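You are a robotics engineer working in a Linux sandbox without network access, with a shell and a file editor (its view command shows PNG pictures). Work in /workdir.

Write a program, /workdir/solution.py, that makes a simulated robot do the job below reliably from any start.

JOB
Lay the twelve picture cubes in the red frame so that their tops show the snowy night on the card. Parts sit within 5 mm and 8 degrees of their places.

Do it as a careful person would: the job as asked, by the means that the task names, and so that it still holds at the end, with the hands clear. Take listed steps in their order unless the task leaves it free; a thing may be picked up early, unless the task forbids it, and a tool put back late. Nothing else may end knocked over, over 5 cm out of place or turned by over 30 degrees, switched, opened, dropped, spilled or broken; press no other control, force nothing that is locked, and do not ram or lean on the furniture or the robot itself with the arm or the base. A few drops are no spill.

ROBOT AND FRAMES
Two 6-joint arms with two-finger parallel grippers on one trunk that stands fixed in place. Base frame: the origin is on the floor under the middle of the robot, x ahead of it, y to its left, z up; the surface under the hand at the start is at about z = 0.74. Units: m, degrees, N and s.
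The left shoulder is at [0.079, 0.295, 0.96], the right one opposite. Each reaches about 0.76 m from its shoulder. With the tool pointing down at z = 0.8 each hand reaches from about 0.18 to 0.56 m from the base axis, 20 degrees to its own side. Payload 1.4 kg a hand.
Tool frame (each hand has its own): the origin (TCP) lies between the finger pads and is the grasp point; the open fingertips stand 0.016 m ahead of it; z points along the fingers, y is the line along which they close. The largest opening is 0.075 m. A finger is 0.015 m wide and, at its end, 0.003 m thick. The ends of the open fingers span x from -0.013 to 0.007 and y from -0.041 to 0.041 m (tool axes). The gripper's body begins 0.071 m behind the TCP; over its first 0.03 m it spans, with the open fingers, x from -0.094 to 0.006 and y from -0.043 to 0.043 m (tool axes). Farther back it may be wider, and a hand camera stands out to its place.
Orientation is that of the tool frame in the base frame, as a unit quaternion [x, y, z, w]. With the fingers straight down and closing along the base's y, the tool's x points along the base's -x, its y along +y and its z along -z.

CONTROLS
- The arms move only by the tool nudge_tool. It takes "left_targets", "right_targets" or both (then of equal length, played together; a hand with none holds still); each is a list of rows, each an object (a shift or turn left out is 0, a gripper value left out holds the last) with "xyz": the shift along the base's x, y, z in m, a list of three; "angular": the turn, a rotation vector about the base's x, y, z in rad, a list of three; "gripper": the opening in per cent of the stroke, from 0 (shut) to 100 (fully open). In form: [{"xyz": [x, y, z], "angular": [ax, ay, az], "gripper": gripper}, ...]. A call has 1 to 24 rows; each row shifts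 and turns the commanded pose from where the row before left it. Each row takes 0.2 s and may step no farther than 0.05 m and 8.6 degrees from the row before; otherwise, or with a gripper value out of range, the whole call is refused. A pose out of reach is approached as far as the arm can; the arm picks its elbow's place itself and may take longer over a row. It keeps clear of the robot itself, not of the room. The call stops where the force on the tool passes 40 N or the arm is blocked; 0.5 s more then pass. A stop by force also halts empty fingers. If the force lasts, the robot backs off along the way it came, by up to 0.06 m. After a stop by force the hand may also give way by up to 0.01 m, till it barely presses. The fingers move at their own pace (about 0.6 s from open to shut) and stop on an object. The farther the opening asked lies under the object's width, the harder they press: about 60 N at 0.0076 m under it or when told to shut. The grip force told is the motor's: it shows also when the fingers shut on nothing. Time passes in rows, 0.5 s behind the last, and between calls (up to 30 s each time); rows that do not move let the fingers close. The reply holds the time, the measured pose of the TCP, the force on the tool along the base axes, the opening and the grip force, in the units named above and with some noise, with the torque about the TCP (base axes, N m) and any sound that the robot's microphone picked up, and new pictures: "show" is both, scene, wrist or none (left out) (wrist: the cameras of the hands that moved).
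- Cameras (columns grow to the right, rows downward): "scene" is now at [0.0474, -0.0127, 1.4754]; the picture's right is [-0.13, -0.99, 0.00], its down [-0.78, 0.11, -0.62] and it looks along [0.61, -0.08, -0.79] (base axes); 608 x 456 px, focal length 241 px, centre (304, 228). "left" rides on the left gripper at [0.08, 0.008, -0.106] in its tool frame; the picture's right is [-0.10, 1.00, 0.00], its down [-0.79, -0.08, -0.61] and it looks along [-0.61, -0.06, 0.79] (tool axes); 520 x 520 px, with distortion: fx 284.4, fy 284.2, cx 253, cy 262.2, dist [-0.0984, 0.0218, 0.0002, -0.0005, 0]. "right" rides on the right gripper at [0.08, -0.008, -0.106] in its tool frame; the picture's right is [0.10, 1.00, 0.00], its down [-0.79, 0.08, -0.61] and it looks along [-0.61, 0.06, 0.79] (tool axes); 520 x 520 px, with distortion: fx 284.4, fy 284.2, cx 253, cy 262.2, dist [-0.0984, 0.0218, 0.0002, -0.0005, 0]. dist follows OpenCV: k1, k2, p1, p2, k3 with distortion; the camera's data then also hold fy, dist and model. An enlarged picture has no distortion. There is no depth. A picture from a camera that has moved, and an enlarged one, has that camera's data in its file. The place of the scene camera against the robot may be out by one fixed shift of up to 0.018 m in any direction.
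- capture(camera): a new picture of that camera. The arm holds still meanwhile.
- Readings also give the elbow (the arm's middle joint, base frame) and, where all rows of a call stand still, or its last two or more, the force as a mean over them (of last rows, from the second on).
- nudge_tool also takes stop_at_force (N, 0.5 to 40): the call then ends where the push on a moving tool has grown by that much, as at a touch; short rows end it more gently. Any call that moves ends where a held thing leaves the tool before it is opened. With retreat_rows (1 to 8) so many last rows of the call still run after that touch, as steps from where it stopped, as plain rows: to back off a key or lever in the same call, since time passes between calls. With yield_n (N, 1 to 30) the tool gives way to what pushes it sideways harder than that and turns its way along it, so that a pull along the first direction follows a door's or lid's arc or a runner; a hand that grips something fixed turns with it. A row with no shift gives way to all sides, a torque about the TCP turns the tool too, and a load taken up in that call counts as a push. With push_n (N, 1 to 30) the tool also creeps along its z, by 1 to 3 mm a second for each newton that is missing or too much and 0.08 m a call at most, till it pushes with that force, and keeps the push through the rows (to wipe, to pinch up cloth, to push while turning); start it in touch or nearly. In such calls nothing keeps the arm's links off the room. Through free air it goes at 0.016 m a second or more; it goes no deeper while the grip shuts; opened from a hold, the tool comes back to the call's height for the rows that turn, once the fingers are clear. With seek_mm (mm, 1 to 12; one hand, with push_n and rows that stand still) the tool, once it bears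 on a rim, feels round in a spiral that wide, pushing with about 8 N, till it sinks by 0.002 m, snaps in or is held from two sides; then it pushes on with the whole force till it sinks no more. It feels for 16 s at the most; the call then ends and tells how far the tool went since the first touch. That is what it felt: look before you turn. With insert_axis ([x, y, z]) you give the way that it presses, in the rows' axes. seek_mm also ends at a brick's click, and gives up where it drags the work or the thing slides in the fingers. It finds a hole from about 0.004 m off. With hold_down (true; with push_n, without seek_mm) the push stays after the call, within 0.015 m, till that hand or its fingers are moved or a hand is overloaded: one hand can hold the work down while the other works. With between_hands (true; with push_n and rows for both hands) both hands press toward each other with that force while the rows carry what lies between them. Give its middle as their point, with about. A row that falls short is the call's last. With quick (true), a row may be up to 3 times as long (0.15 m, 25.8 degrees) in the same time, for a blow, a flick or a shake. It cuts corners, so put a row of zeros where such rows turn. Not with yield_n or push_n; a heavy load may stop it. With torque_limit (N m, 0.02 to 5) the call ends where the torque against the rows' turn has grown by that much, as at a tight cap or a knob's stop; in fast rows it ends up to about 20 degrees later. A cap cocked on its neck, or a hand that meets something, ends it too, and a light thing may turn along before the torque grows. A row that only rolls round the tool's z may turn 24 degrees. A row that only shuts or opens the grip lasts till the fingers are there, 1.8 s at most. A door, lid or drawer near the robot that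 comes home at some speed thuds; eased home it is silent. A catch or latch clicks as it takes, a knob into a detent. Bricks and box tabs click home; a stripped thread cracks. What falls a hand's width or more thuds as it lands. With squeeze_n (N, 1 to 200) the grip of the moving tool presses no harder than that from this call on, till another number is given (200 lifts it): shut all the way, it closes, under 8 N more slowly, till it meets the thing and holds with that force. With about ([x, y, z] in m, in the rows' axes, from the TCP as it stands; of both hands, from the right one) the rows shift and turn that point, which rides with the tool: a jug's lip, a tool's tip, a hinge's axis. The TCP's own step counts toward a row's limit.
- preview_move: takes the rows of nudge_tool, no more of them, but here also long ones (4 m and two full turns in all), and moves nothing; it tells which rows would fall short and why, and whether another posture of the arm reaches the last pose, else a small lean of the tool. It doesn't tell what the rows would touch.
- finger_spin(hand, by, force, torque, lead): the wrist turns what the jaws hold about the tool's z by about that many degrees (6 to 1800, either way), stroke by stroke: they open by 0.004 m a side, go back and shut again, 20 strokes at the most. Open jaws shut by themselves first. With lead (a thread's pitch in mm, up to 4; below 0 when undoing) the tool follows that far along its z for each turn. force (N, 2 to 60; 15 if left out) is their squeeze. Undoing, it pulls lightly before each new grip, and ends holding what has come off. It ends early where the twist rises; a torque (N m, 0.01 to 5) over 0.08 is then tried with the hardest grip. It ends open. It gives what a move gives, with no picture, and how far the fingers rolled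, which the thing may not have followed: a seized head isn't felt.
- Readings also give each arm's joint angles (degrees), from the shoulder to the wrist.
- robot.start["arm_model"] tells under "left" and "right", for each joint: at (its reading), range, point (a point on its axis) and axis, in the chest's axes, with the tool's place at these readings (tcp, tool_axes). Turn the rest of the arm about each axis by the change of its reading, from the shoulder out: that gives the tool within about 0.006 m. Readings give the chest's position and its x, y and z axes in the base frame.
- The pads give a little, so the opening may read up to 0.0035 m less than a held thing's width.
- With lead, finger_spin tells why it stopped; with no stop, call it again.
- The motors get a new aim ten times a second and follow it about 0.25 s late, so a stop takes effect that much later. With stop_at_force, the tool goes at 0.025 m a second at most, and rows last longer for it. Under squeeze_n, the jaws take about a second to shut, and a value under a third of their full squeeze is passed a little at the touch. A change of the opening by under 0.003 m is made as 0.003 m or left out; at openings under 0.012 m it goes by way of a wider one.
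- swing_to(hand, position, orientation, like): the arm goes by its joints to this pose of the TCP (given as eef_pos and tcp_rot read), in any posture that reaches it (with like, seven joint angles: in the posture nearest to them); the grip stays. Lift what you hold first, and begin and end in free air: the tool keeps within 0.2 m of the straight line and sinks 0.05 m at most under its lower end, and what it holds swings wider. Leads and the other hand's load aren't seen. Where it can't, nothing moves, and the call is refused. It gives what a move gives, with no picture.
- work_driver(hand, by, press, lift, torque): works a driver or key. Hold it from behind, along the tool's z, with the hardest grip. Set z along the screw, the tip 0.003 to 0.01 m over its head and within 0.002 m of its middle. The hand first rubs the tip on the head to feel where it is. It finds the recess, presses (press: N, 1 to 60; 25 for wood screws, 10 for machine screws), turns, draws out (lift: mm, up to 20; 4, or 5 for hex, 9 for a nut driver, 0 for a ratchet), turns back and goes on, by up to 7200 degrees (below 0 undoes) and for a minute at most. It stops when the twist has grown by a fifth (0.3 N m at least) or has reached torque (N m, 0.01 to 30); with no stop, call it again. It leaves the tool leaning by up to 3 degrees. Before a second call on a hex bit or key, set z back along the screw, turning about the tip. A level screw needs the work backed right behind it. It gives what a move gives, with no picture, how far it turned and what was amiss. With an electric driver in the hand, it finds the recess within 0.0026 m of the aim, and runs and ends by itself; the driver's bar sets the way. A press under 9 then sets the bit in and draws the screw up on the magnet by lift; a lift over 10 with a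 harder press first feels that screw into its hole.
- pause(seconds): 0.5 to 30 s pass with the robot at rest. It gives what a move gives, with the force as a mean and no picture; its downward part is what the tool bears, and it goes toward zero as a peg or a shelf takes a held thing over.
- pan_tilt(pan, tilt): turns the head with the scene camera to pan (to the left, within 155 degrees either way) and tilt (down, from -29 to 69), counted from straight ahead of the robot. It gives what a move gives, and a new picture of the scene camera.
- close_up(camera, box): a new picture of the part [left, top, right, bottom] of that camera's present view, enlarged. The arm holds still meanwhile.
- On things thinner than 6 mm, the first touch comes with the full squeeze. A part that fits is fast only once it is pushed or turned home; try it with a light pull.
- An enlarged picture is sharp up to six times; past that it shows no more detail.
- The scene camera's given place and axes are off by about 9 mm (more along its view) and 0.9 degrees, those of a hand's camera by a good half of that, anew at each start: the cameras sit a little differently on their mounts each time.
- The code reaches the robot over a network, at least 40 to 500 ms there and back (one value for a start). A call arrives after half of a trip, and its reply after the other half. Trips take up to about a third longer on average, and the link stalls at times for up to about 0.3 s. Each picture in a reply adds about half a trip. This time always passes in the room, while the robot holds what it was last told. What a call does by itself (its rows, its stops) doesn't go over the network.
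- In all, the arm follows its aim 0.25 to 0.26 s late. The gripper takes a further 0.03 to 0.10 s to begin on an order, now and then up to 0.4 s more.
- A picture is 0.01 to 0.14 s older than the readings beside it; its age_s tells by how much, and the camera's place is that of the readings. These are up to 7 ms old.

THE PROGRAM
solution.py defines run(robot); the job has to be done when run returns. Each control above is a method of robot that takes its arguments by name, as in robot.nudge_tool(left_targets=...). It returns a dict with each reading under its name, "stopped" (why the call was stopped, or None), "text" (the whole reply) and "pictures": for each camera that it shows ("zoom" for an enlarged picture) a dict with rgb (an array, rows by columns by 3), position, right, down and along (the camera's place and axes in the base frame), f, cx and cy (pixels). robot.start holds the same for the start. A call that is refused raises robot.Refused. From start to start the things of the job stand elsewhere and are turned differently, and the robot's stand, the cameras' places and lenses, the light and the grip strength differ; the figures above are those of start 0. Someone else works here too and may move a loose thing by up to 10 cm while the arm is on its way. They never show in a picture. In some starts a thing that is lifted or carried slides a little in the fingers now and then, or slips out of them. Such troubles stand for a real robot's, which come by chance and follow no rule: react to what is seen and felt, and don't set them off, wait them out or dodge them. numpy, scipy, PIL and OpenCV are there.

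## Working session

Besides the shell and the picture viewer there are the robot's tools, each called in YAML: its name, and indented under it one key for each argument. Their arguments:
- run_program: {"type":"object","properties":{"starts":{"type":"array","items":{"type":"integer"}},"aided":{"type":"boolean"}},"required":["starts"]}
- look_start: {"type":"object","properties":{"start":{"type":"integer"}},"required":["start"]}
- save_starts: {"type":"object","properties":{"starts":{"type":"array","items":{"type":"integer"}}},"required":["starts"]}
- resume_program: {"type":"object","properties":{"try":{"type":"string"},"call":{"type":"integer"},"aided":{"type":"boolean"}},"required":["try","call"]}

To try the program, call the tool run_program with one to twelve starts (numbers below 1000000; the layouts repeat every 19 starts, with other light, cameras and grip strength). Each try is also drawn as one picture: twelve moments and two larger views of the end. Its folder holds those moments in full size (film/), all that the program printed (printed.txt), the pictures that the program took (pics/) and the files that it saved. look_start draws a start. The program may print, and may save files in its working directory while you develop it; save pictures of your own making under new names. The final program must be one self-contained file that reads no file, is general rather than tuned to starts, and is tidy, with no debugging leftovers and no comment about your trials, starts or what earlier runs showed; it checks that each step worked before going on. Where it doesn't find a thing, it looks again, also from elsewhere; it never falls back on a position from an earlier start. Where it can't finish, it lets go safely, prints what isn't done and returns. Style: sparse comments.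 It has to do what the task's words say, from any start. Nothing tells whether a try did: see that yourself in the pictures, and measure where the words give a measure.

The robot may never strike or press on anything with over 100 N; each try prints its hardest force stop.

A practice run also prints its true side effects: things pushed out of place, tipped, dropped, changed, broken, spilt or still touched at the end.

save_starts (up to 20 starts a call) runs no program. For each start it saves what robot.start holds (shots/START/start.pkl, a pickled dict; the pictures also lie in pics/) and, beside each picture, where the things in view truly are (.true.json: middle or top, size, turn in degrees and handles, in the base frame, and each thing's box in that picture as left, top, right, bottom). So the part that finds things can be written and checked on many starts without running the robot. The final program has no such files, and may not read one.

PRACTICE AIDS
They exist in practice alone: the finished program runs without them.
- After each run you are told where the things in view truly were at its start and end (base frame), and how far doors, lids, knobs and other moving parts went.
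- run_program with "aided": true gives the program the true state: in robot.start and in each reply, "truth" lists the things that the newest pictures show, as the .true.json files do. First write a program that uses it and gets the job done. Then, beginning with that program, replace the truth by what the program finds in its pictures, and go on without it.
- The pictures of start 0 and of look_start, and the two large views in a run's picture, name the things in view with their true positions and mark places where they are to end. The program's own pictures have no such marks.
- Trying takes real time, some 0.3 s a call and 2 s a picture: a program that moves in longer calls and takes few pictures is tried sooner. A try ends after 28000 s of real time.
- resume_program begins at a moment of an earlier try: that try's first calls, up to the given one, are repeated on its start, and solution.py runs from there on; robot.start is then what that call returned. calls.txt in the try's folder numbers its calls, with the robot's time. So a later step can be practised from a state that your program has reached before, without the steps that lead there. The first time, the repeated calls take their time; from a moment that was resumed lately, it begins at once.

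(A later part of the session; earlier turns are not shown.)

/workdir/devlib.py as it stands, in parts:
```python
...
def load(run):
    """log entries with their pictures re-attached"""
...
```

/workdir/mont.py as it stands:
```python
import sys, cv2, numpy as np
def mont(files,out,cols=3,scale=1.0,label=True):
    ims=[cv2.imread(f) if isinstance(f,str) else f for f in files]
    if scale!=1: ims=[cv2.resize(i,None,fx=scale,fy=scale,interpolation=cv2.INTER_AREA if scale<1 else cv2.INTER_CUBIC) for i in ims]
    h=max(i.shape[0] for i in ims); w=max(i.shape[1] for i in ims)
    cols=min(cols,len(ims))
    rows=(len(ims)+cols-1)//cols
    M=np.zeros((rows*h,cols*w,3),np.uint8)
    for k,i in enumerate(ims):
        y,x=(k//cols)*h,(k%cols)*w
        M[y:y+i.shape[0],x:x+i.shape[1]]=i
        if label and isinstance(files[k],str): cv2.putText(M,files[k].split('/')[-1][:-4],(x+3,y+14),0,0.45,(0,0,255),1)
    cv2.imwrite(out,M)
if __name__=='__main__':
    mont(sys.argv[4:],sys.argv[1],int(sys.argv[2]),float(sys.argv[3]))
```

View /workdir/v/a.png

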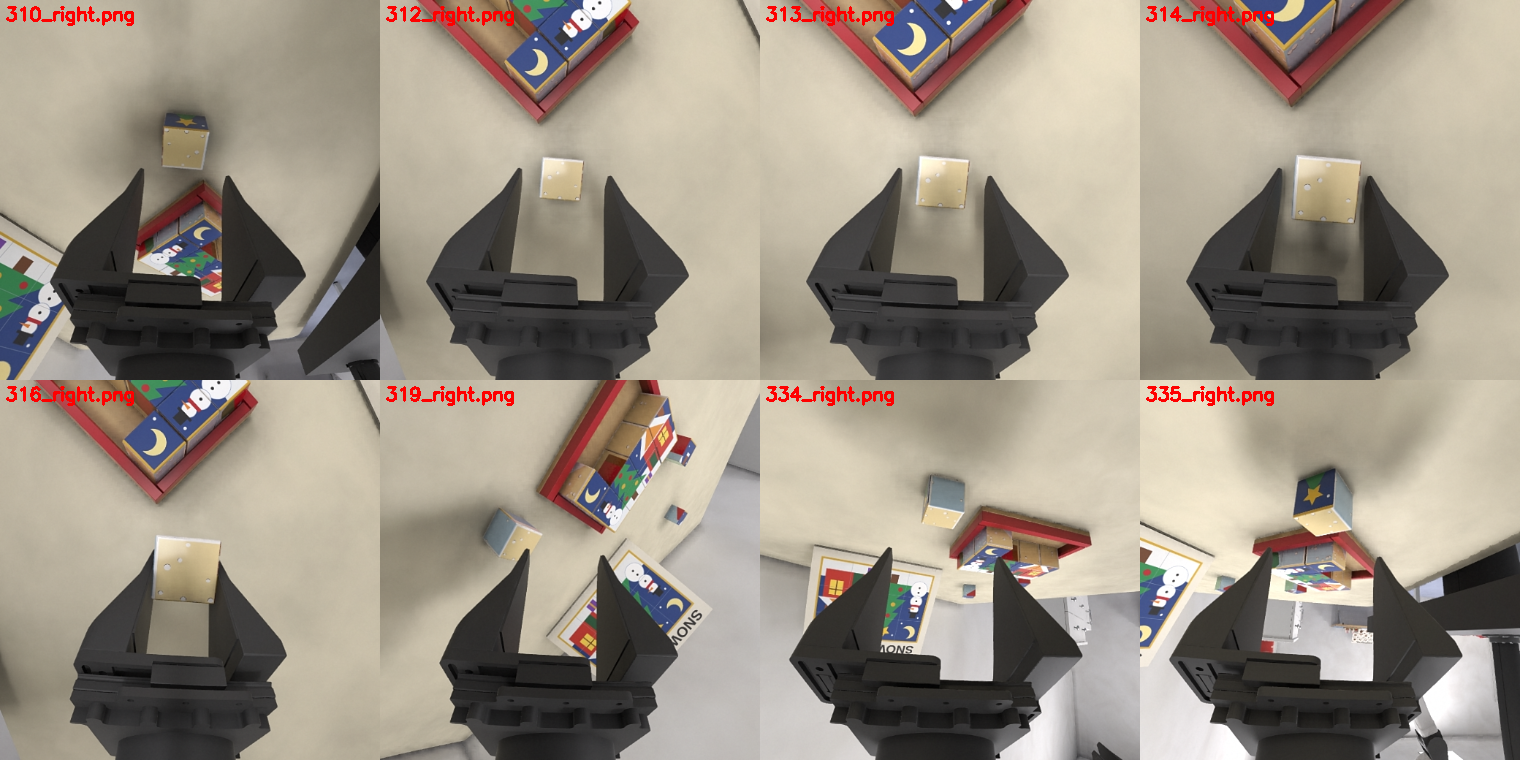

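run_program:
  starts: [1000,2001,3002,4003,5004,6005,7006,8007,9008,10009,11010,12011]

```text
start 1000: the program ran to its end; ended at 1007 s after 351 calls; force stops 0; side effects: none; picture: runs/021_start1000/film.png
truly, at the start (base frame, m): red cube frame middle [0.489, 0.065, 0.752], turned -172.0 degrees; picture cube middle [0.601, 0.198, 0.76], turned -66.0 degrees; picture cube middle [0.35, -0.223, 0.76], turned -61.0 degrees; picture cube middle [0.513, 0.395, 0.76], turned -164.0 degrees; picture cube middle [0.651, 0.306, 0.76], turned 123.0 degrees; picture cube middle [0.567, -0.142, 0.76], turned -98.0 degrees; picture cube middle [0.512, 0.237, 0.76], turned -47.0 degrees; picture cube middle [0.705, -0.323, 0.76], turned 130.0 degrees; picture cube middle [0.527, -0.245, 0.76], turned -61.0 degrees; picture cube middle [0.421, 0.331, 0.76], turned -64.0 degrees; picture cube middle [0.339, 0.179, 0.76], turned 152.0 degrees; picture cube middle [0.324, 0.012, 0.76], turned 52.0 degrees; picture cube middle [0.513, -0.346, 0.76], turned -70.0 degrees
truly, at the end (base frame, m): red cube frame middle [0.489, 0.065, 0.752], turned -171.0 degrees; picture cube middle [0.556, 0.034, 0.769], turned -171.0 degrees; picture cube middle [0.517, 0.028, 0.769], turned -171.0 degrees; picture cube middle [0.477, 0.022, 0.769], turned -171.0 degrees; picture cube middle [0.437, 0.016, 0.769], turned -171.0 degrees; picture cube middle [0.55, 0.073, 0.769], turned -171.0 degrees; picture cube middle [0.511, 0.067, 0.769], turned -171.0 degrees; picture cube middle [0.471, 0.061, 0.769], turned -171.0 degrees; picture cube middle [0.431, 0.055, 0.769], turned -171.0 degrees; picture cube middle [0.544, 0.113, 0.769], turned -171.0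 degrees; picture cube middle [0.504, 0.107, 0.769], turned -171.0 degrees; picture cube middle [0.465, 0.101, 0.769], turned -171.0 degrees; picture cube middle [0.425, 0.095, 0.769], turned -171.0 degrees
The cube has slid in the fingers; setting it down to take it anew.
All twelve cubes lie in the frame and show the card.

start 2001: the program ran to its end; ended at 913 s after 331 calls; force stops 0; side effects: none; picture: runs/021_start2001/film.png
truly, at the start (base frame, m): red cube frame middle [0.34, -0.195, 0.752], turned 165.0 degrees; picture cube middle [0.572, 0.236, 0.76], turned 2.0 degrees; picture cube middle [0.337, -0.427, 0.76], turned -58.0 degrees; picture cube middle [0.458, 0.219, 0.76], turned -121.0 degrees; picture cube middle [0.583, 0.165, 0.76], turned -113.0 degrees; picture cube middle [0.396, -0.541, 0.76], turned 153.0 degrees; picture cube middle [0.5, -0.068, 0.76], turned 3.0 degrees; picture cube middle [0.53, -0.303, 0.76], turned -5.0 degrees; picture cube middle [0.503, -0.433, 0.76], turned -122.0 degrees; picture cube middle [0.364, -0.037, 0.76], turned -133.0 degrees; picture cube middle [0.612, -0.003, 0.76], turned 0.0 degrees; picture cube middle [0.532, -0.227, 0.76], turned -156.0 degrees; picture cube middle [0.564, -0.095, 0.76], turned -100.0 degrees
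truly, at the end (base frame, m): red cube frame middle [0.34, -0.195, 0.752], turned 165.0 degrees; picture cube middle [0.388, -0.251, 0.769], turned 165.0 degrees; picture cube middle [0.35, -0.241, 0.769], turned 165.0 degrees; picture cube middle [0.311, -0.23, 0.769], turned 165.0 degrees; picture cube middle [0.272, -0.22, 0.769], turned 165.0 degrees; picture cube middle [0.399, -0.213, 0.769], turned 165.0 degrees; picture cube middle [0.36, -0.202, 0.769], turned 165.0 degrees; picture cube middle [0.322, -0.192, 0.769], turned 165.0 degrees; picture cube middle [0.283, -0.181, 0.769], turned 165.0 degrees; picture cube middle [0.41, -0.172, 0.769], turned 165.0 degrees; picture cube middle [0.371, -0.163, 0.769], turned 165.0 degrees; picture cube middle [0.333, -0.152, 0.769], turned 165.0 degrees; picture cube middle [0.293, -0.143, 0.769], turned 165.0 degrees
All twelve cubes lie in the frame and show the card.

start 3002: the program ran to its end; ended at 1041 s after 408 calls; force stops 0; side effects: none; picture: runs/021_start3002/film.png
truly, at the start (base frame, m): red cube frame middle [0.394, -0.054, 0.752], turned -89.0 degrees; picture cube middle [0.526, -0.029, 0.76], turned 120.0 degrees; picture cube middle [0.455, -0.434, 0.76], turned -73.0 degrees; picture cube middle [0.416, 0.149, 0.76], turned -86.0 degrees; picture cube middle [0.503, 0.337, 0.76], turned -42.0 degrees; picture cube middle [0.593, -0.194, 0.76], turned -134.0 degrees; picture cube middle [0.386, 0.24, 0.76], turned 44.0 degrees; picture cube middle [0.607, -0.512, 0.76], turned 158.0 degrees; picture cube middle [0.505, -0.285, 0.76], turned -71.0 degrees; picture cube middle [0.519, 0.173, 0.76], turned -72.0 degrees; picture cube middle [0.712, 0.179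, 0.76], turned 144.0 degrees; picture cube middle [0.425, -0.214, 0.76], turned 63.0 degrees; picture cube middle [0.554, -0.107, 0.76], turned -86.0 degrees
truly, at the end (base frame, m): red cube frame middle [0.394, -0.054, 0.752], turned -89.0 degrees; picture cube middle [0.435, 0.004, 0.769], turned -89.0 degrees; picture cube middle [0.435, -0.036, 0.769], turned -89.0 degrees; picture cube middle [0.436, -0.076, 0.769], turned -89.0 degrees; picture cube middle [0.436, -0.116, 0.769], turned -89.0 degrees; picture cube middle [0.395, 0.004, 0.769], turned -89.0 degrees; picture cube middle [0.395, -0.036, 0.769], turned -89.0 degrees; picture cube middle [0.396, -0.076, 0.769], turned -89.0 degrees; picture cube middle [0.396, -0.116, 0.769], turned -89.0 degrees; picture cube middle [0.354, 0.004, 0.769], turned -90.0 degrees; picture cube middle [0.355, -0.036, 0.769], turned -89.0 degrees; picture cube middle [0.356, -0.076, 0.769], turned -89.0 degrees; picture cube middle [0.355, -0.116, 0.769], turned -89.0 degrees
Looking again, as a cube is not where it was.
Looking again, as the right arm fell short (stopped in row 4 (right hand): the held thing left the tool; the commanded pose is now the measured one).
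Looking again, as the left arm fell short (stopped in row 9 (left hand): the held thing left the tool; the commanded pose is now the measured one).
All twelve cubes lie in the frame and show the card.

start 4003: the program ran to its end; ended at 911 s after 341 calls; force stops 0; side effects: none; picture: runs/021_start4003/film.png
truly, at the start (base frame, m): red cube frame middle [0.473, -0.09, 0.752], turned -90.0 degrees; picture cube middle [0.326, -0.174, 0.76], turned -18.0 degrees; picture cube middle [0.317, -0.356, 0.76], turned -88.0 degrees; picture cube middle [0.207, 0.135, 0.76], turned 38.0 degrees; picture cube middle [0.589, -0.068, 0.76], turned 166.0 degrees; picture cube middle [0.479, -0.457, 0.76], turned -161.0 degrees; picture cube middle [0.606, 0.155, 0.76], turned -43.0 degrees; picture cube middle [0.483, -0.239, 0.76], turned -165.0 degrees; picture cube middle [0.338, -0.285, 0.76], turned -120.0 degrees; picture cube middle [0.36, 0.136, 0.76], turned -130.0 degrees; picture cube middle [0.323, -0.067, 0.76], turned 73.0 degrees; picture cube middle [0.408, -0.418, 0.76], turned 141.0 degrees; picture cube middle [0.596, -0.176, 0.76], turned -87.0 degrees
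truly, at the end (base frame, m): red cube frame middle [0.473, -0.09, 0.752], turned -90.0 degrees; picture cube middle [0.515, -0.031, 0.769], turned -90.0 degrees; picture cube middle [0.515, -0.072, 0.769], turned -90.0 degrees; picture cube middle [0.514, -0.112, 0.769], turned -90.0 degrees; picture cube middle [0.515, -0.152, 0.769], turned -90.0 degrees; picture cube middle [0.474, -0.032, 0.769], turned -90.0 degrees; picture cube middle [0.474, -0.072, 0.769], turned -90.0 degrees; picture cube middle [0.474, -0.112, 0.769], turned -90.0 degrees; picture cube middle [0.475, -0.152, 0.769], turned -90.0 degrees; picture cube middle [0.434, -0.029, 0.769], turned -90.0 degrees; picture cube middle [0.434, -0.072, 0.769], turned -90.0 degrees; picture cube middle [0.433, -0.112, 0.769], turned -90.0 degrees; picture cube middle [0.434, -0.152, 0.769], turned -90.0 degrees
All twelve cubes lie in the frame and show the card.

start 5004: the program ran to its end; ended at 989 s after 341 calls; force stops 0; side effects: none; picture: runs/021_start5004/film.png
truly, at the start (base frame, m): red cube frame middle [0.503, -0.201, 0.752], turned -176.0 degrees; picture cube middle [0.429, 0.163, 0.76], turned -165.0 degrees; picture cube middle [0.449, -0.569, 0.76], turned -101.0 degrees; picture cube middle [0.531, -0.074, 0.76], turned -32.0 degrees; picture cube middle [0.536, 0.124, 0.76], turned -75.0 degrees; picture cube middle [0.612, -0.544, 0.76], turned -24.0 degrees; picture cube middle [0.351, -0.045, 0.76], turned 96.0 degrees; picture cube middle [0.315, -0.302, 0.76], turned -90.0 degrees; picture cube middle [0.349, -0.387, 0.76], turned -64.0 degrees; picture cube middle [0.539, 0.0, 0.76], turned -113.0 degrees; picture cube middle [0.465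, 0.023, 0.76], turned -69.0 degrees; picture cube middle [0.626, -0.402, 0.76], turned 110.0 degrees; picture cube middle [0.481, -0.427, 0.76], turned -92.0 degrees
truly, at the end (base frame, m): red cube frame middle [0.503, -0.201, 0.752], turned -176.0 degrees; picture cube middle [0.567, -0.239, 0.769], turned -176.0 degrees; picture cube middle [0.527, -0.241, 0.769], turned -176.0 degrees; picture cube middle [0.487, -0.244, 0.769], turned -176.0 degrees; picture cube middle [0.447, -0.246, 0.769], turned -177.0 degrees; picture cube middle [0.565, -0.199, 0.769], turned -176.0 degrees; picture cube middle [0.525, -0.201, 0.769], turned -176.0 degrees; picture cube middle [0.485, -0.204, 0.769], turned -176.0 degrees; picture cube middle [0.445, -0.206, 0.769], turned -177.0 degrees; picture cube middle [0.562, -0.159, 0.769], turned -176.0 degrees; picture cube middle [0.522, -0.161, 0.769], turned -176.0 degrees; picture cube middle [0.482, -0.164, 0.769], turned -176.0 degrees; picture cube middle [0.442, -0.167, 0.769], turned -177.0 degrees
All twelve cubes lie in the frame and show the card.

start 6005: the program ran to its end; ended at 864 s after 323 calls; force stops 0; side effects: none; picture: runs/021_start6005/film.png
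truly, at the start (base frame, m): red cube frame middle [0.422, -0.089, 0.752], turned -4.0 degrees; picture cube middle [0.415, 0.038, 0.76], turned -115.0 degrees; picture cube middle [0.415, -0.372, 0.76], turned -99.0 degrees; picture cube middle [0.67, -0.072, 0.76], turned 122.0 degrees; picture cube middle [0.377, 0.313, 0.76], turned -6.0 degrees; picture cube middle [0.34, -0.31, 0.76], turned 5.0 degrees; picture cube middle [0.49, 0.059, 0.76], turned 161.0 degrees; picture cube middle [0.548, -0.273, 0.76], turned 4.0 degrees; picture cube middle [0.535, -0.384, 0.76], turned -93.0 degrees; picture cube middle [0.641, 0.117, 0.76], turned -96.0 degrees; picture cube middle [0.515, 0.229, 0.76], turned 149.0 degrees; picture cube middle [0.422, -0.23, 0.76], turned -143.0 degrees; picture cube middle [0.585, -0.184, 0.76], turned -12.0 degrees
truly, at the end (base frame, m): red cube frame middle [0.422, -0.089, 0.752], turned -4.0 degrees; picture cube middle [0.366, -0.046, 0.769], turned -5.0 degrees; picture cube middle [0.406, -0.049, 0.769], turned -4.0 degrees; picture cube middle [0.446, -0.052, 0.769], turned -4.0 degrees; picture cube middle [0.486, -0.055, 0.769], turned -4.0 degrees; picture cube middle [0.363, -0.086, 0.769], turned -4.0 degrees; picture cube middle [0.403, -0.089, 0.769], turned -4.0 degrees; picture cube middle [0.443, -0.092, 0.769], turned -4.0 degrees; picture cube middle [0.483, -0.095, 0.769], turned -4.0 degrees; picture cube middle [0.359, -0.125, 0.769], turned -4.0 degrees; picture cube middle [0.4, -0.129, 0.769], turned -4.0 degrees; picture cube middle [0.44, -0.132, 0.769], turned -4.0 degrees; picture cube middle [0.48, -0.135, 0.769], turned -4.0 degrees
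All twelve cubes lie in the frame and show the card.

start 7006: the program ran to its end; ended at 966 s after 376 calls; force stops 0; side effects: none; picture: runs/021_start7006/film.png
truly, at the start (base frame, m): red cube frame middle [0.507, -0.097, 0.752], turned 168.0 degrees; picture cube middle [0.574, 0.058, 0.76], turned -60.0 degrees; picture cube middle [0.323, -0.385, 0.76], turned -66.0 degrees; picture cube middle [0.638, 0.259, 0.76], turned -8.0 degrees; picture cube middle [0.351, 0.185, 0.76], turned 79.0 degrees; picture cube middle [0.593, -0.361, 0.76], turned -81.0 degrees; picture cube middle [0.474, -0.279, 0.76], turned -83.0 degrees; picture cube middle [0.36, -0.261, 0.76], turned -111.0 degrees; picture cube middle [0.465, -0.368, 0.76], turned -69.0 degrees; picture cube middle [0.356, 0.068, 0.76], turned -112.0 degrees; picture cube middle [0.498, 0.163, 0.76], turned -37.0 degrees; picture cube middle [0.313, -0.007, 0.76], turned 171.0 degrees; picture cube middle [0.499, 0.065, 0.76], turned -171.0 degrees
truly, at the end (base frame, m): red cube frame middle [0.508, -0.097, 0.752], turned 168.0 degrees; picture cube middle [0.56, -0.148, 0.769], turned 168.0 degrees; picture cube middle [0.52, -0.14, 0.769], turned 168.0 degrees; picture cube middle [0.481, -0.131, 0.769], turned 168.0 degrees; picture cube middle [0.442, -0.123, 0.769], turned 168.0 degrees; picture cube middle [0.568, -0.109, 0.769], turned 168.0 degrees; picture cube middle [0.529, -0.1, 0.769], turned 168.0 degrees; picture cube middle [0.49, -0.092, 0.769], turned 168.0 degrees; picture cube middle [0.451, -0.083, 0.769], turned 168.0 degrees; picture cube middle [0.577, -0.07, 0.769], turned 168.0 degrees; picture cube middle [0.537, -0.061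, 0.769], turned 168.0 degrees; picture cube middle [0.498, -0.053, 0.769], turned 168.0 degrees; picture cube middle [0.459, -0.044, 0.769], turned 168.0 degrees
Looking again, as a cube is not where it was.
All twelve cubes lie in the frame and show the card.

start 8007: the program ran to its end; ended at 1100 s after 433 calls; force stops 0; side effects: none; picture: runs/021_start8007/film.png
truly, at the start (base frame, m): red cube frame middle [0.487, -0.003, 0.752], turned -80.0 degrees; picture cube middle [0.552, 0.153, 0.76], turned 130.0 degrees; picture cube middle [0.528, -0.286, 0.76], turned -91.0 degrees; picture cube middle [0.363, 0.178, 0.76], turned -165.0 degrees; picture cube middle [0.518, 0.371, 0.76], turned -159.0 degrees; picture cube middle [0.398, -0.441, 0.76], turned 23.0 degrees; picture cube middle [0.462, 0.173, 0.76], turned 157.0 degrees; picture cube middle [0.624, -0.382, 0.76], turned 11.0 degrees; picture cube middle [0.395, -0.287, 0.76], turned -103.0 degrees; picture cube middle [0.336, 0.251, 0.76], turned -69.0 degrees; picture cube middle [0.555, 0.255, 0.76], turned -97.0 degrees; picture cube middle [0.57, -0.158, 0.76], turned -114.0 degrees; picture cube middle [0.593, -0.258, 0.76], turned 103.0 degrees
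truly, at the end (base frame, m): red cube frame middle [0.487, -0.003, 0.752], turned -80.0 degrees; picture cube middle [0.517, 0.062, 0.769], turned -80.0 degrees; picture cube middle [0.525, 0.022, 0.769], turned -80.0 degrees; picture cube middle [0.532, -0.017, 0.769], turned -80.0 degrees; picture cube middle [0.539, -0.056, 0.769], turned -80.0 degrees; picture cube middle [0.478, 0.055, 0.769], turned -80.0 degrees; picture cube middle [0.485, 0.015, 0.769], turned -80.0 degrees; picture cube middle [0.492, -0.025, 0.769], turned -80.0 degrees; picture cube middle [0.499, -0.064, 0.769], turned -80.0 degrees; picture cube middle [0.438, 0.048, 0.769], turned -80.0 degrees; picture cube middle [0.446, 0.008, 0.769], turned -80.0 degrees; picture cube middle [0.452, -0.032, 0.769], turned -80.0 degrees; picture cube middle [0.46, -0.071, 0.769], turned -80.0 degrees
Looking again, as the left arm fell short (stopped in row 5 (left hand): the held thing left the tool; the commanded pose is now the measured one).
Looking again, as the left arm fell short (stopped in row 5 (left hand): the held thing left the tool; the commanded pose is now the measured one).
All twelve cubes lie in the frame and show the card.

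start 9008: the program ran to its end; ended at 944 s after 357 calls; force stops 0; side effects: none; picture: runs/021_start9008/film.png
truly, at the start (base frame, m): red cube frame middle [0.473, -0.14, 0.752], turned -90.0 degrees; picture cube middle [0.418, 0.019, 0.76], turned 96.0 degrees; picture cube middle [0.3, -0.365, 0.76], turned -122.0 degrees; picture cube middle [0.595, -0.071, 0.76], turned -38.0 degrees; picture cube middle [0.455, 0.214, 0.76], turned -139.0 degrees; picture cube middle [0.501, -0.449, 0.76], turned 169.0 degrees; picture cube middle [0.541, 0.084, 0.76], turned 2.0 degrees; picture cube middle [0.428, -0.298, 0.76], turned -125.0 degrees; picture cube middle [0.458, 0.143, 0.76], turned -124.0 degrees; picture cube middle [0.488, 0.02, 0.76], turned 176.0 degrees; picture cube middle [0.312, -0.219, 0.76], turned 76.0 degrees; picture cube middle [0.426, -0.526, 0.76], turned 80.0 degrees
truly, at the end (base frame, m): red cube frame middle [0.473, -0.14, 0.752], turned -90.0 degrees; picture cube middle [0.514, -0.082, 0.769], turned -90.0 degrees; picture cube middle [0.514, -0.122, 0.769], turned -90.0 degrees; picture cube middle [0.514, -0.162, 0.769], turned -90.0 degrees; picture cube middle [0.514, -0.202, 0.769], turned -90.0 degrees; picture cube middle [0.474, -0.082, 0.769], turned -90.0 degrees; picture cube middle [0.474, -0.122, 0.769], turned -90.0 degrees; picture cube middle [0.474, -0.162, 0.769], turned -90.0 degrees; picture cube middle [0.474, -0.202, 0.769], turned -90.0 degrees; picture cube middle [0.434, -0.082, 0.769], turned -91.0 degrees; picture cube middle [0.434, -0.122, 0.769], turned -90.0 degrees; picture cube middle [0.433, -0.162, 0.769], turned -90.0 degrees; picture cube middle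 [0.433, -0.202, 0.769], turned -90.0 degrees
Looking again, as the right arm fell short (stopped in row 5 (right hand): the held thing left the tool; the commanded pose is now the measured one).
All twelve cubes lie in the frame and show the card.

start 10009: the program ran to its end; ended at 860 s after 290 calls; force stops 0; side effects: none; picture: runs/021_start10009/film.png
truly, at the start (base frame, m): red cube frame middle [0.34, 0.015, 0.752], turned -39.0 degrees; picture cube middle [0.455, -0.198, 0.76], turned 22.0 degrees; picture cube middle [0.5, -0.273, 0.76], turned -105.0 degrees; picture cube middle [0.503, 0.302, 0.76], turned -72.0 degrees; picture cube middle [0.506, 0.057, 0.76], turned -108.0 degrees; picture cube middle [0.55, -0.13, 0.76], turned -34.0 degrees; picture cube middle [0.509, 0.21, 0.76], turned 159.0 degrees; picture cube middle [0.612, -0.294, 0.76], turned 156.0 degrees; picture cube middle [0.348, -0.286, 0.76], turned -112.0 degrees; picture cube middle [0.377, 0.215, 0.76], turned -119.0 degrees; picture cube middle [0.583, -0.035, 0.76], turned -15.0 degrees; picture cube middle [0.332, -0.196, 0.76], turned 10.0 degrees; picture cube middle [0.595, -0.402, 0.76], turned 155.0 degrees
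truly, at the end (base frame, m): red cube frame middle [0.34, 0.015, 0.752], turned -39.0 degrees; picture cube middle [0.32, 0.085, 0.769], turned -39.0 degrees; picture cube middle [0.352, 0.059, 0.769], turned -39.0 degrees; picture cube middle [0.383, 0.034, 0.769], turned -39.0 degrees; picture cube middle [0.414, 0.008, 0.769], turned -39.0 degrees; picture cube middle [0.296, 0.053, 0.769], turned -39.0 degrees; picture cube middle [0.327, 0.028, 0.769], turned -39.0 degrees; picture cube middle [0.358, 0.002, 0.769], turned -39.0 degrees; picture cube middle [0.389, -0.023, 0.769], turned -39.0 degrees; picture cube middle [0.27, 0.022, 0.769], turned -39.0 degrees; picture cube middle [0.301, -0.004, 0.769], turned -39.0 degrees; picture cube middle [0.332, -0.029, 0.769], turned -39.0 degrees; picture cube middle [0.363, -0.054, 0.769], turned -39.0 degrees
All twelve cubes lie in the frame and show the card.

start 11010: the program ran to its end; ended at 1129 s after 388 calls; force stops 0; side effects: none; picture: runs/021_start11010/film.png
truly, at the start (base frame, m): red cube frame middle [0.405, -0.026, 0.752], turned 172.0 degrees; picture cube middle [0.64, -0.043, 0.76], turned -32.0 degrees; picture cube middle [0.555, -0.356, 0.76], turned -117.0 degrees; picture cube middle [0.616, 0.354, 0.76], turned 157.0 degrees; picture cube middle [0.511, 0.383, 0.76], turned 31.0 degrees; picture cube middle [0.309, -0.154, 0.76], turned 169.0 degrees; picture cube middle [0.354, 0.402, 0.76], turned -13.0 degrees; picture cube middle [0.57, -0.231, 0.76], turned -119.0 degrees; picture cube middle [0.481, -0.213, 0.76], turned -58.0 degrees; picture cube middle [0.492, 0.165, 0.76], turned -115.0 degrees; picture cube middle [0.272, 0.187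, 0.76], turned 169.0 degrees; picture cube middle [0.611, 0.128, 0.76], turned 175.0 degrees; picture cube middle [0.619, 0.054, 0.76], turned 49.0 degrees
truly, at the end (base frame, m): red cube frame middle [0.473, -0.04, 0.752], turned 171.0 degrees; picture cube middle [0.528, -0.087, 0.769], turned 171.0 degrees; picture cube middle [0.489, -0.081, 0.769], turned 171.0 degrees; picture cube middle [0.449, -0.075, 0.769], turned 171.0 degrees; picture cube middle [0.409, -0.069, 0.769], turned 172.0 degrees; picture cube middle [0.534, -0.048, 0.769], turned 171.0 degrees; picture cube middle [0.495, -0.042, 0.769], turned 171.0 degrees; picture cube middle [0.455, -0.036, 0.769], turned 171.0 degrees; picture cube middle [0.415, -0.03, 0.769], turned 171.0 degrees; picture cube middle [0.54, -0.008, 0.769], turned 171.0 degrees; picture cube middle [0.501, -0.002, 0.769], turned 171.0 degrees; picture cube middle [0.461, 0.004, 0.769], turned 171.0 degrees; picture cube middle [0.421, 0.01, 0.769], turned 171.0 degrees
Looking again, as the frame was moved meanwhile.
All twelve cubes lie in the frame and show the card.

start 12011: the program ran to its end; ended at 857 s after 318 calls; force stops 0; side effects: none; picture: runs/021_start12011/film.png
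truly, at the start (base frame, m): red cube frame middle [0.392, -0.102, 0.752], turned 124.0 degrees; picture cube middle [0.408, 0.303, 0.76], turned 26.0 degrees; picture cube middle [0.299, -0.34, 0.76], turned -120.0 degrees; picture cube middle [0.659, 0.154, 0.76], turned 48.0 degrees; picture cube middle [0.449, 0.07, 0.76], turned 53.0 degrees; picture cube middle [0.42, -0.266, 0.76], turned 66.0 degrees; picture cube middle [0.308, 0.108, 0.76], turned -22.0 degrees; picture cube middle [0.564, -0.377, 0.76], turned 138.0 degrees; picture cube middle [0.372, -0.356, 0.76], turned -108.0 degrees; picture cube middle [0.462, 0.203, 0.76], turned -96.0 degrees; picture cube middle [0.574, 0.107, 0.76], turned -140.0 degrees; picture cube middle [0.231, -0.162, 0.76], turned -127.0 degrees; picture cube middle [0.528, -0.277, 0.76], turned 107.0 degrees; picture card middle [0.748, -0.14, 0.855], turned -66.0 degrees
truly, at the end (base frame, m): red cube frame middle [0.393, -0.101, 0.752], turned 124.0 degrees; picture cube middle [0.395, -0.175, 0.769], turned 124.0 degrees; picture cube middle [0.373, -0.141, 0.769], turned 124.0 degrees; picture cube middle [0.35, -0.108, 0.769], turned 124.0 degrees; picture cube middle [0.328, -0.075, 0.769], turned 124.0 degrees; picture cube middle [0.429, -0.151, 0.769], turned 124.0 degrees; picture cube middle [0.406, -0.118, 0.769], turned 124.0 degrees; picture cube middle [0.384, -0.085, 0.769], turned 124.0 degrees; picture cube middle [0.361, -0.052, 0.769], turned 124.0 degrees; picture cube middle [0.462, -0.129, 0.769], turned 124.0 degrees; picture cube middle [0.439, -0.096, 0.769], turned 124.0 degrees; picture cube middle [0.416, -0.062, 0.769], turned 124.0 degrees; picture cube middle [0.394, -0.029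, 0.769], turned 124.0 degrees
All twelve cubes lie in the frame and show the card.
```

```bash
cd /workdir; python3 tops.py 021; cp v/a.png v/tops21.png; python3 - <<'E'
import glob,cv2,json,os
from mont import mont
fs=sorted(glob.glob('runs/021_start11010/pics/*.png'))
ws=[f for f in fs if 'left' in f or 'right' in f][2:18]
ims=[]
for f in ws:
    im=cv2.imread(f); j=json.load(open(f[:-4]+'.json')); print(os.path.basename(f),j.get('position'))
    im=cv2.resize(im,(300,300)); cv2.putText(im,os.path.basename(f),(5,20),0,0.6,(0,0,255),2); ims.append(im)
mont(ims,'v/a.png',4)
E
```

```text
021_left.png [0.5319, 0.1028, 0.8875]
022_left.png [0.418, -0.019, 1.0161]
026_left.png [0.3309, 0.0814, 0.9236]
029_left.png [0.4129, -0.0087, 0.9674]
030_left.png [0.2952, -0.126, 0.8946]
032_left.png [0.4118, -0.0099, 0.9662]
039_right.png [0.532, -0.1203, 0.8838]
040_right.png [0.4174, 0.0008, 1.0203]
044_right.png [0.3289, -0.1083, 0.9272]
047_right.png [0.405, -0.0188, 0.9584]
048_right.png [0.4034, -0.0154, 0.961]
050_right.png [0.2616, 0.1213, 0.9306]
088_left.png [0.4863, -0.0332, 1.0166]
089_left.png [0.5432, 0.1689, 0.9309]
091_left.png [0.4355, 0.1719, 0.9291]
092_left.png [0.349, 0.0569, 0.974]
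```

View /workdir/v/tops21.png

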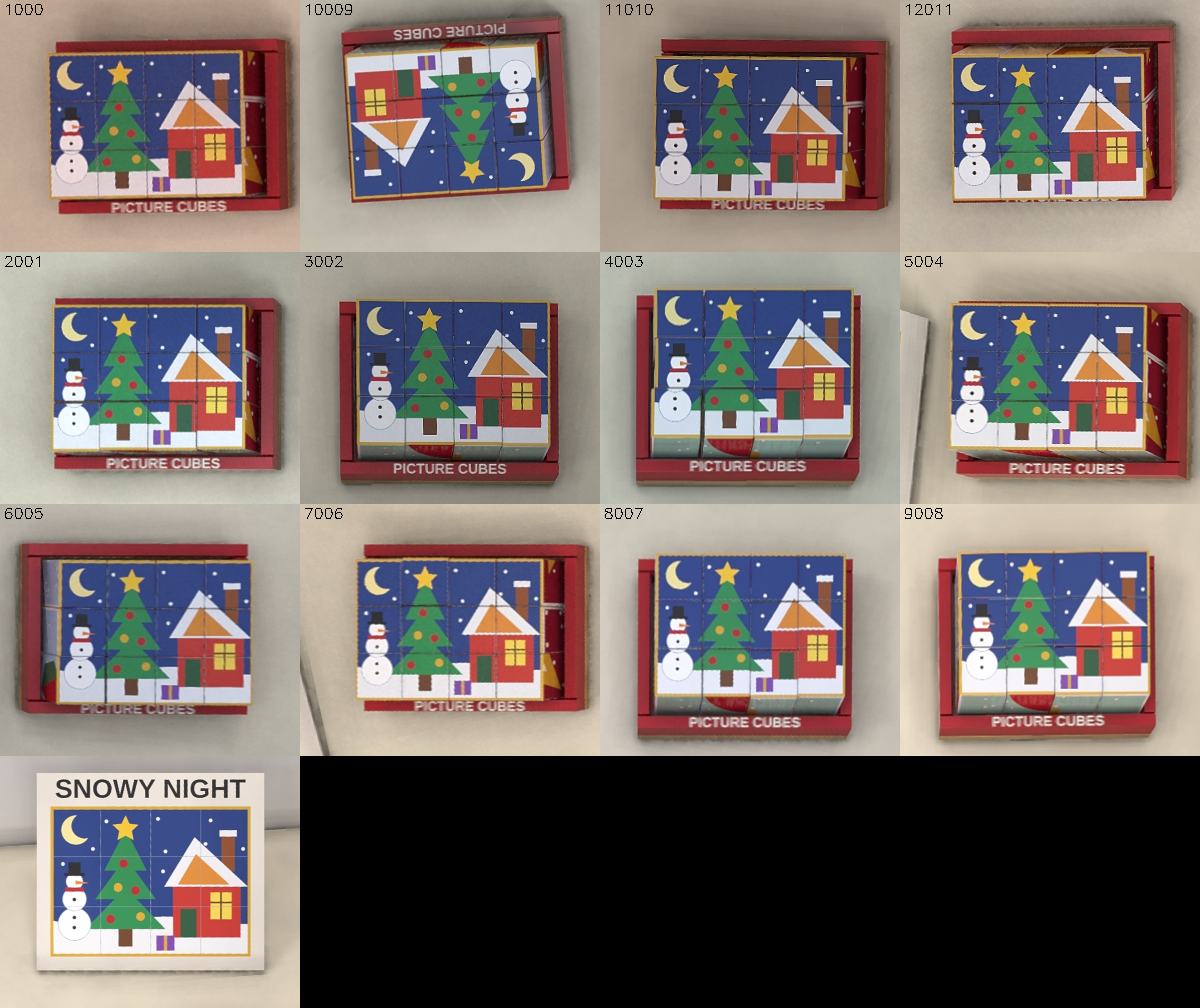

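View /workdir/runs/021_start11010/film.png

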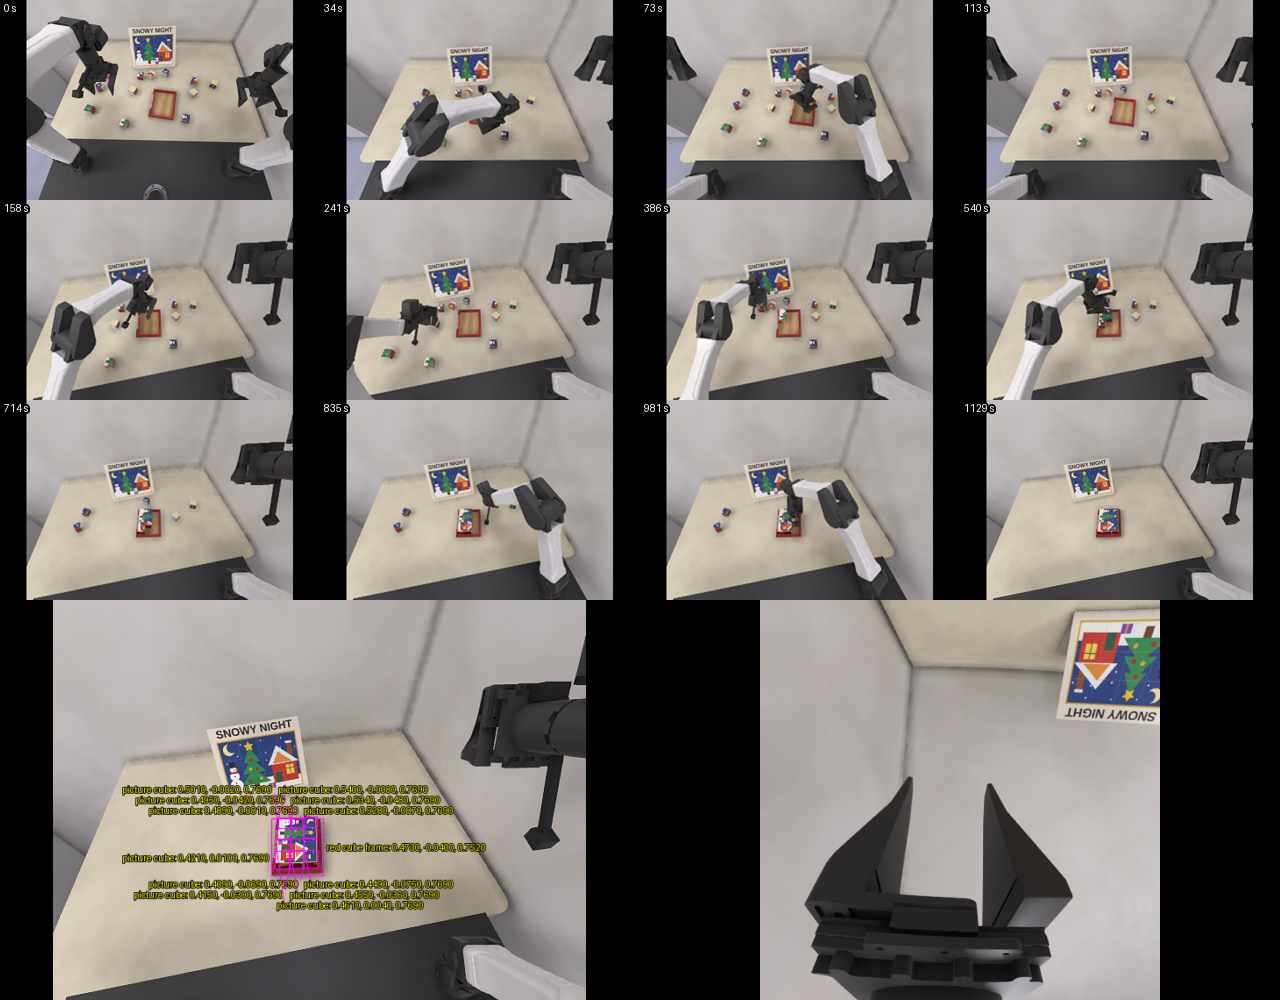

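View /workdir/v/a.png

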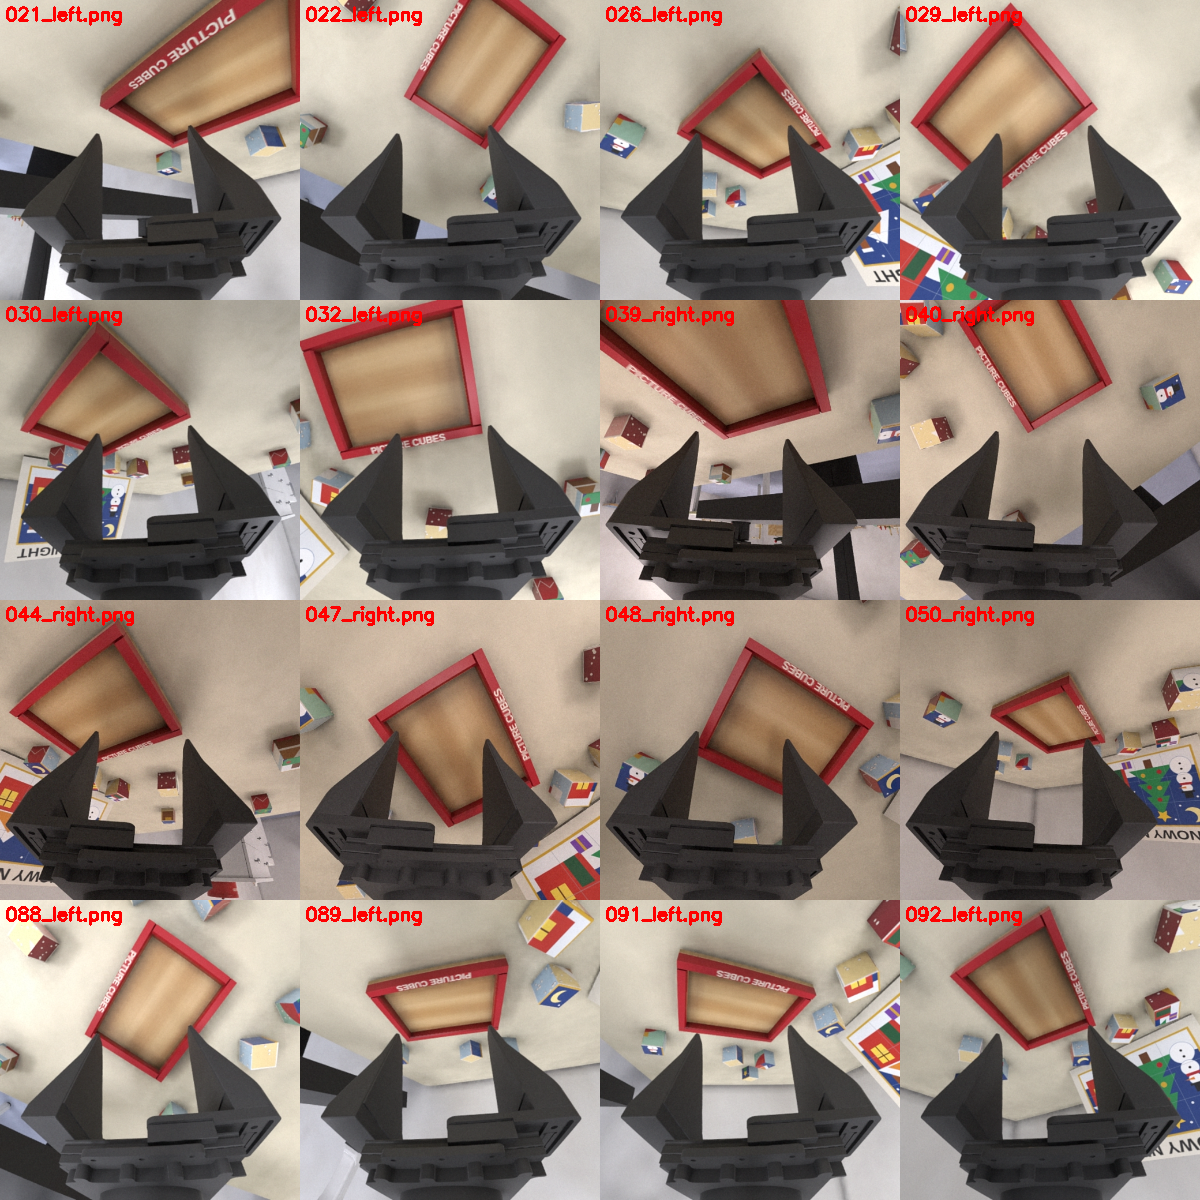

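```bash
cd /workdir && cmp solution.py runs/021_start1000/solution.py && cmp solution.py runs/020_start310/solution.py && echo same; grep -nE "open\(|pickle|truth|imwrite|\.save|#dev|log\(" solution.py; grep -n "^import\|^from" solution.py; grep -nE "^\s*# [^-]" solution.py; for k in "left the tool" "has slid" "cube is not where" "frame was moved" "All twelve" "Not finished"; do echo "$k: $(cat runs/02[01]_*/printed.txt | grep -c "$k") in $(grep -l "$k" runs/02[01]_*/printed.txt | wc -l) tries"; done
```

```text
same
2:import itertools
3:import math
5:import cv2
6:import numpy as np
7:from scipy.optimize import least_squares
8:from scipy.spatial.transform import Rotation
15:# The frame's x runs along its long side, its y away from the label.
20:# A box round the card and its stand, in the frame of its picture.
437:    # The card's thin grid lines cross the border, so the gaps are closed.
734:# How far friction makes each joint trail its aim, and a fading to and fro that works it loose.
737:# Tool frame: the middle of a finger's end, and per height along a finger its back edge and its thickness.
870:            # What is left now is sag, which the next moves allow for.
1152:        # Beyond these pitches the hand would meet the table, so the cube is let go a little aslant.
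1203:        # A picture that can't be made sense of shows as an error in the numerics.
1249:        # The frame's known size shows how far the head's camera is out along its view.
1259:        # Filling from the farthest corner leaves the tightest places nearest to the arms.
1369:        # A seated cube that wasn't seen counts as still there only if another one covers it.
1459:            # The fingers alone are dark in every picture.
1579:            # A camera that is low down may have another cube in its way.
1609:        # Until the cube is down, the spot counts as taken by something unseen.
1850:            # Rubbing on its neighbours may hold the cube up a little.
1867:        # A cube let go against the rim's chamfer would be kicked away by it.
left the tool: 16 in 9 tries
has slid: 5 in 4 tries
cube is not where: 4 in 4 tries
frame was moved: 1 in 1 tries
All twelve: 24 in 24 tries
Not finished: 0 in 0 tries
```

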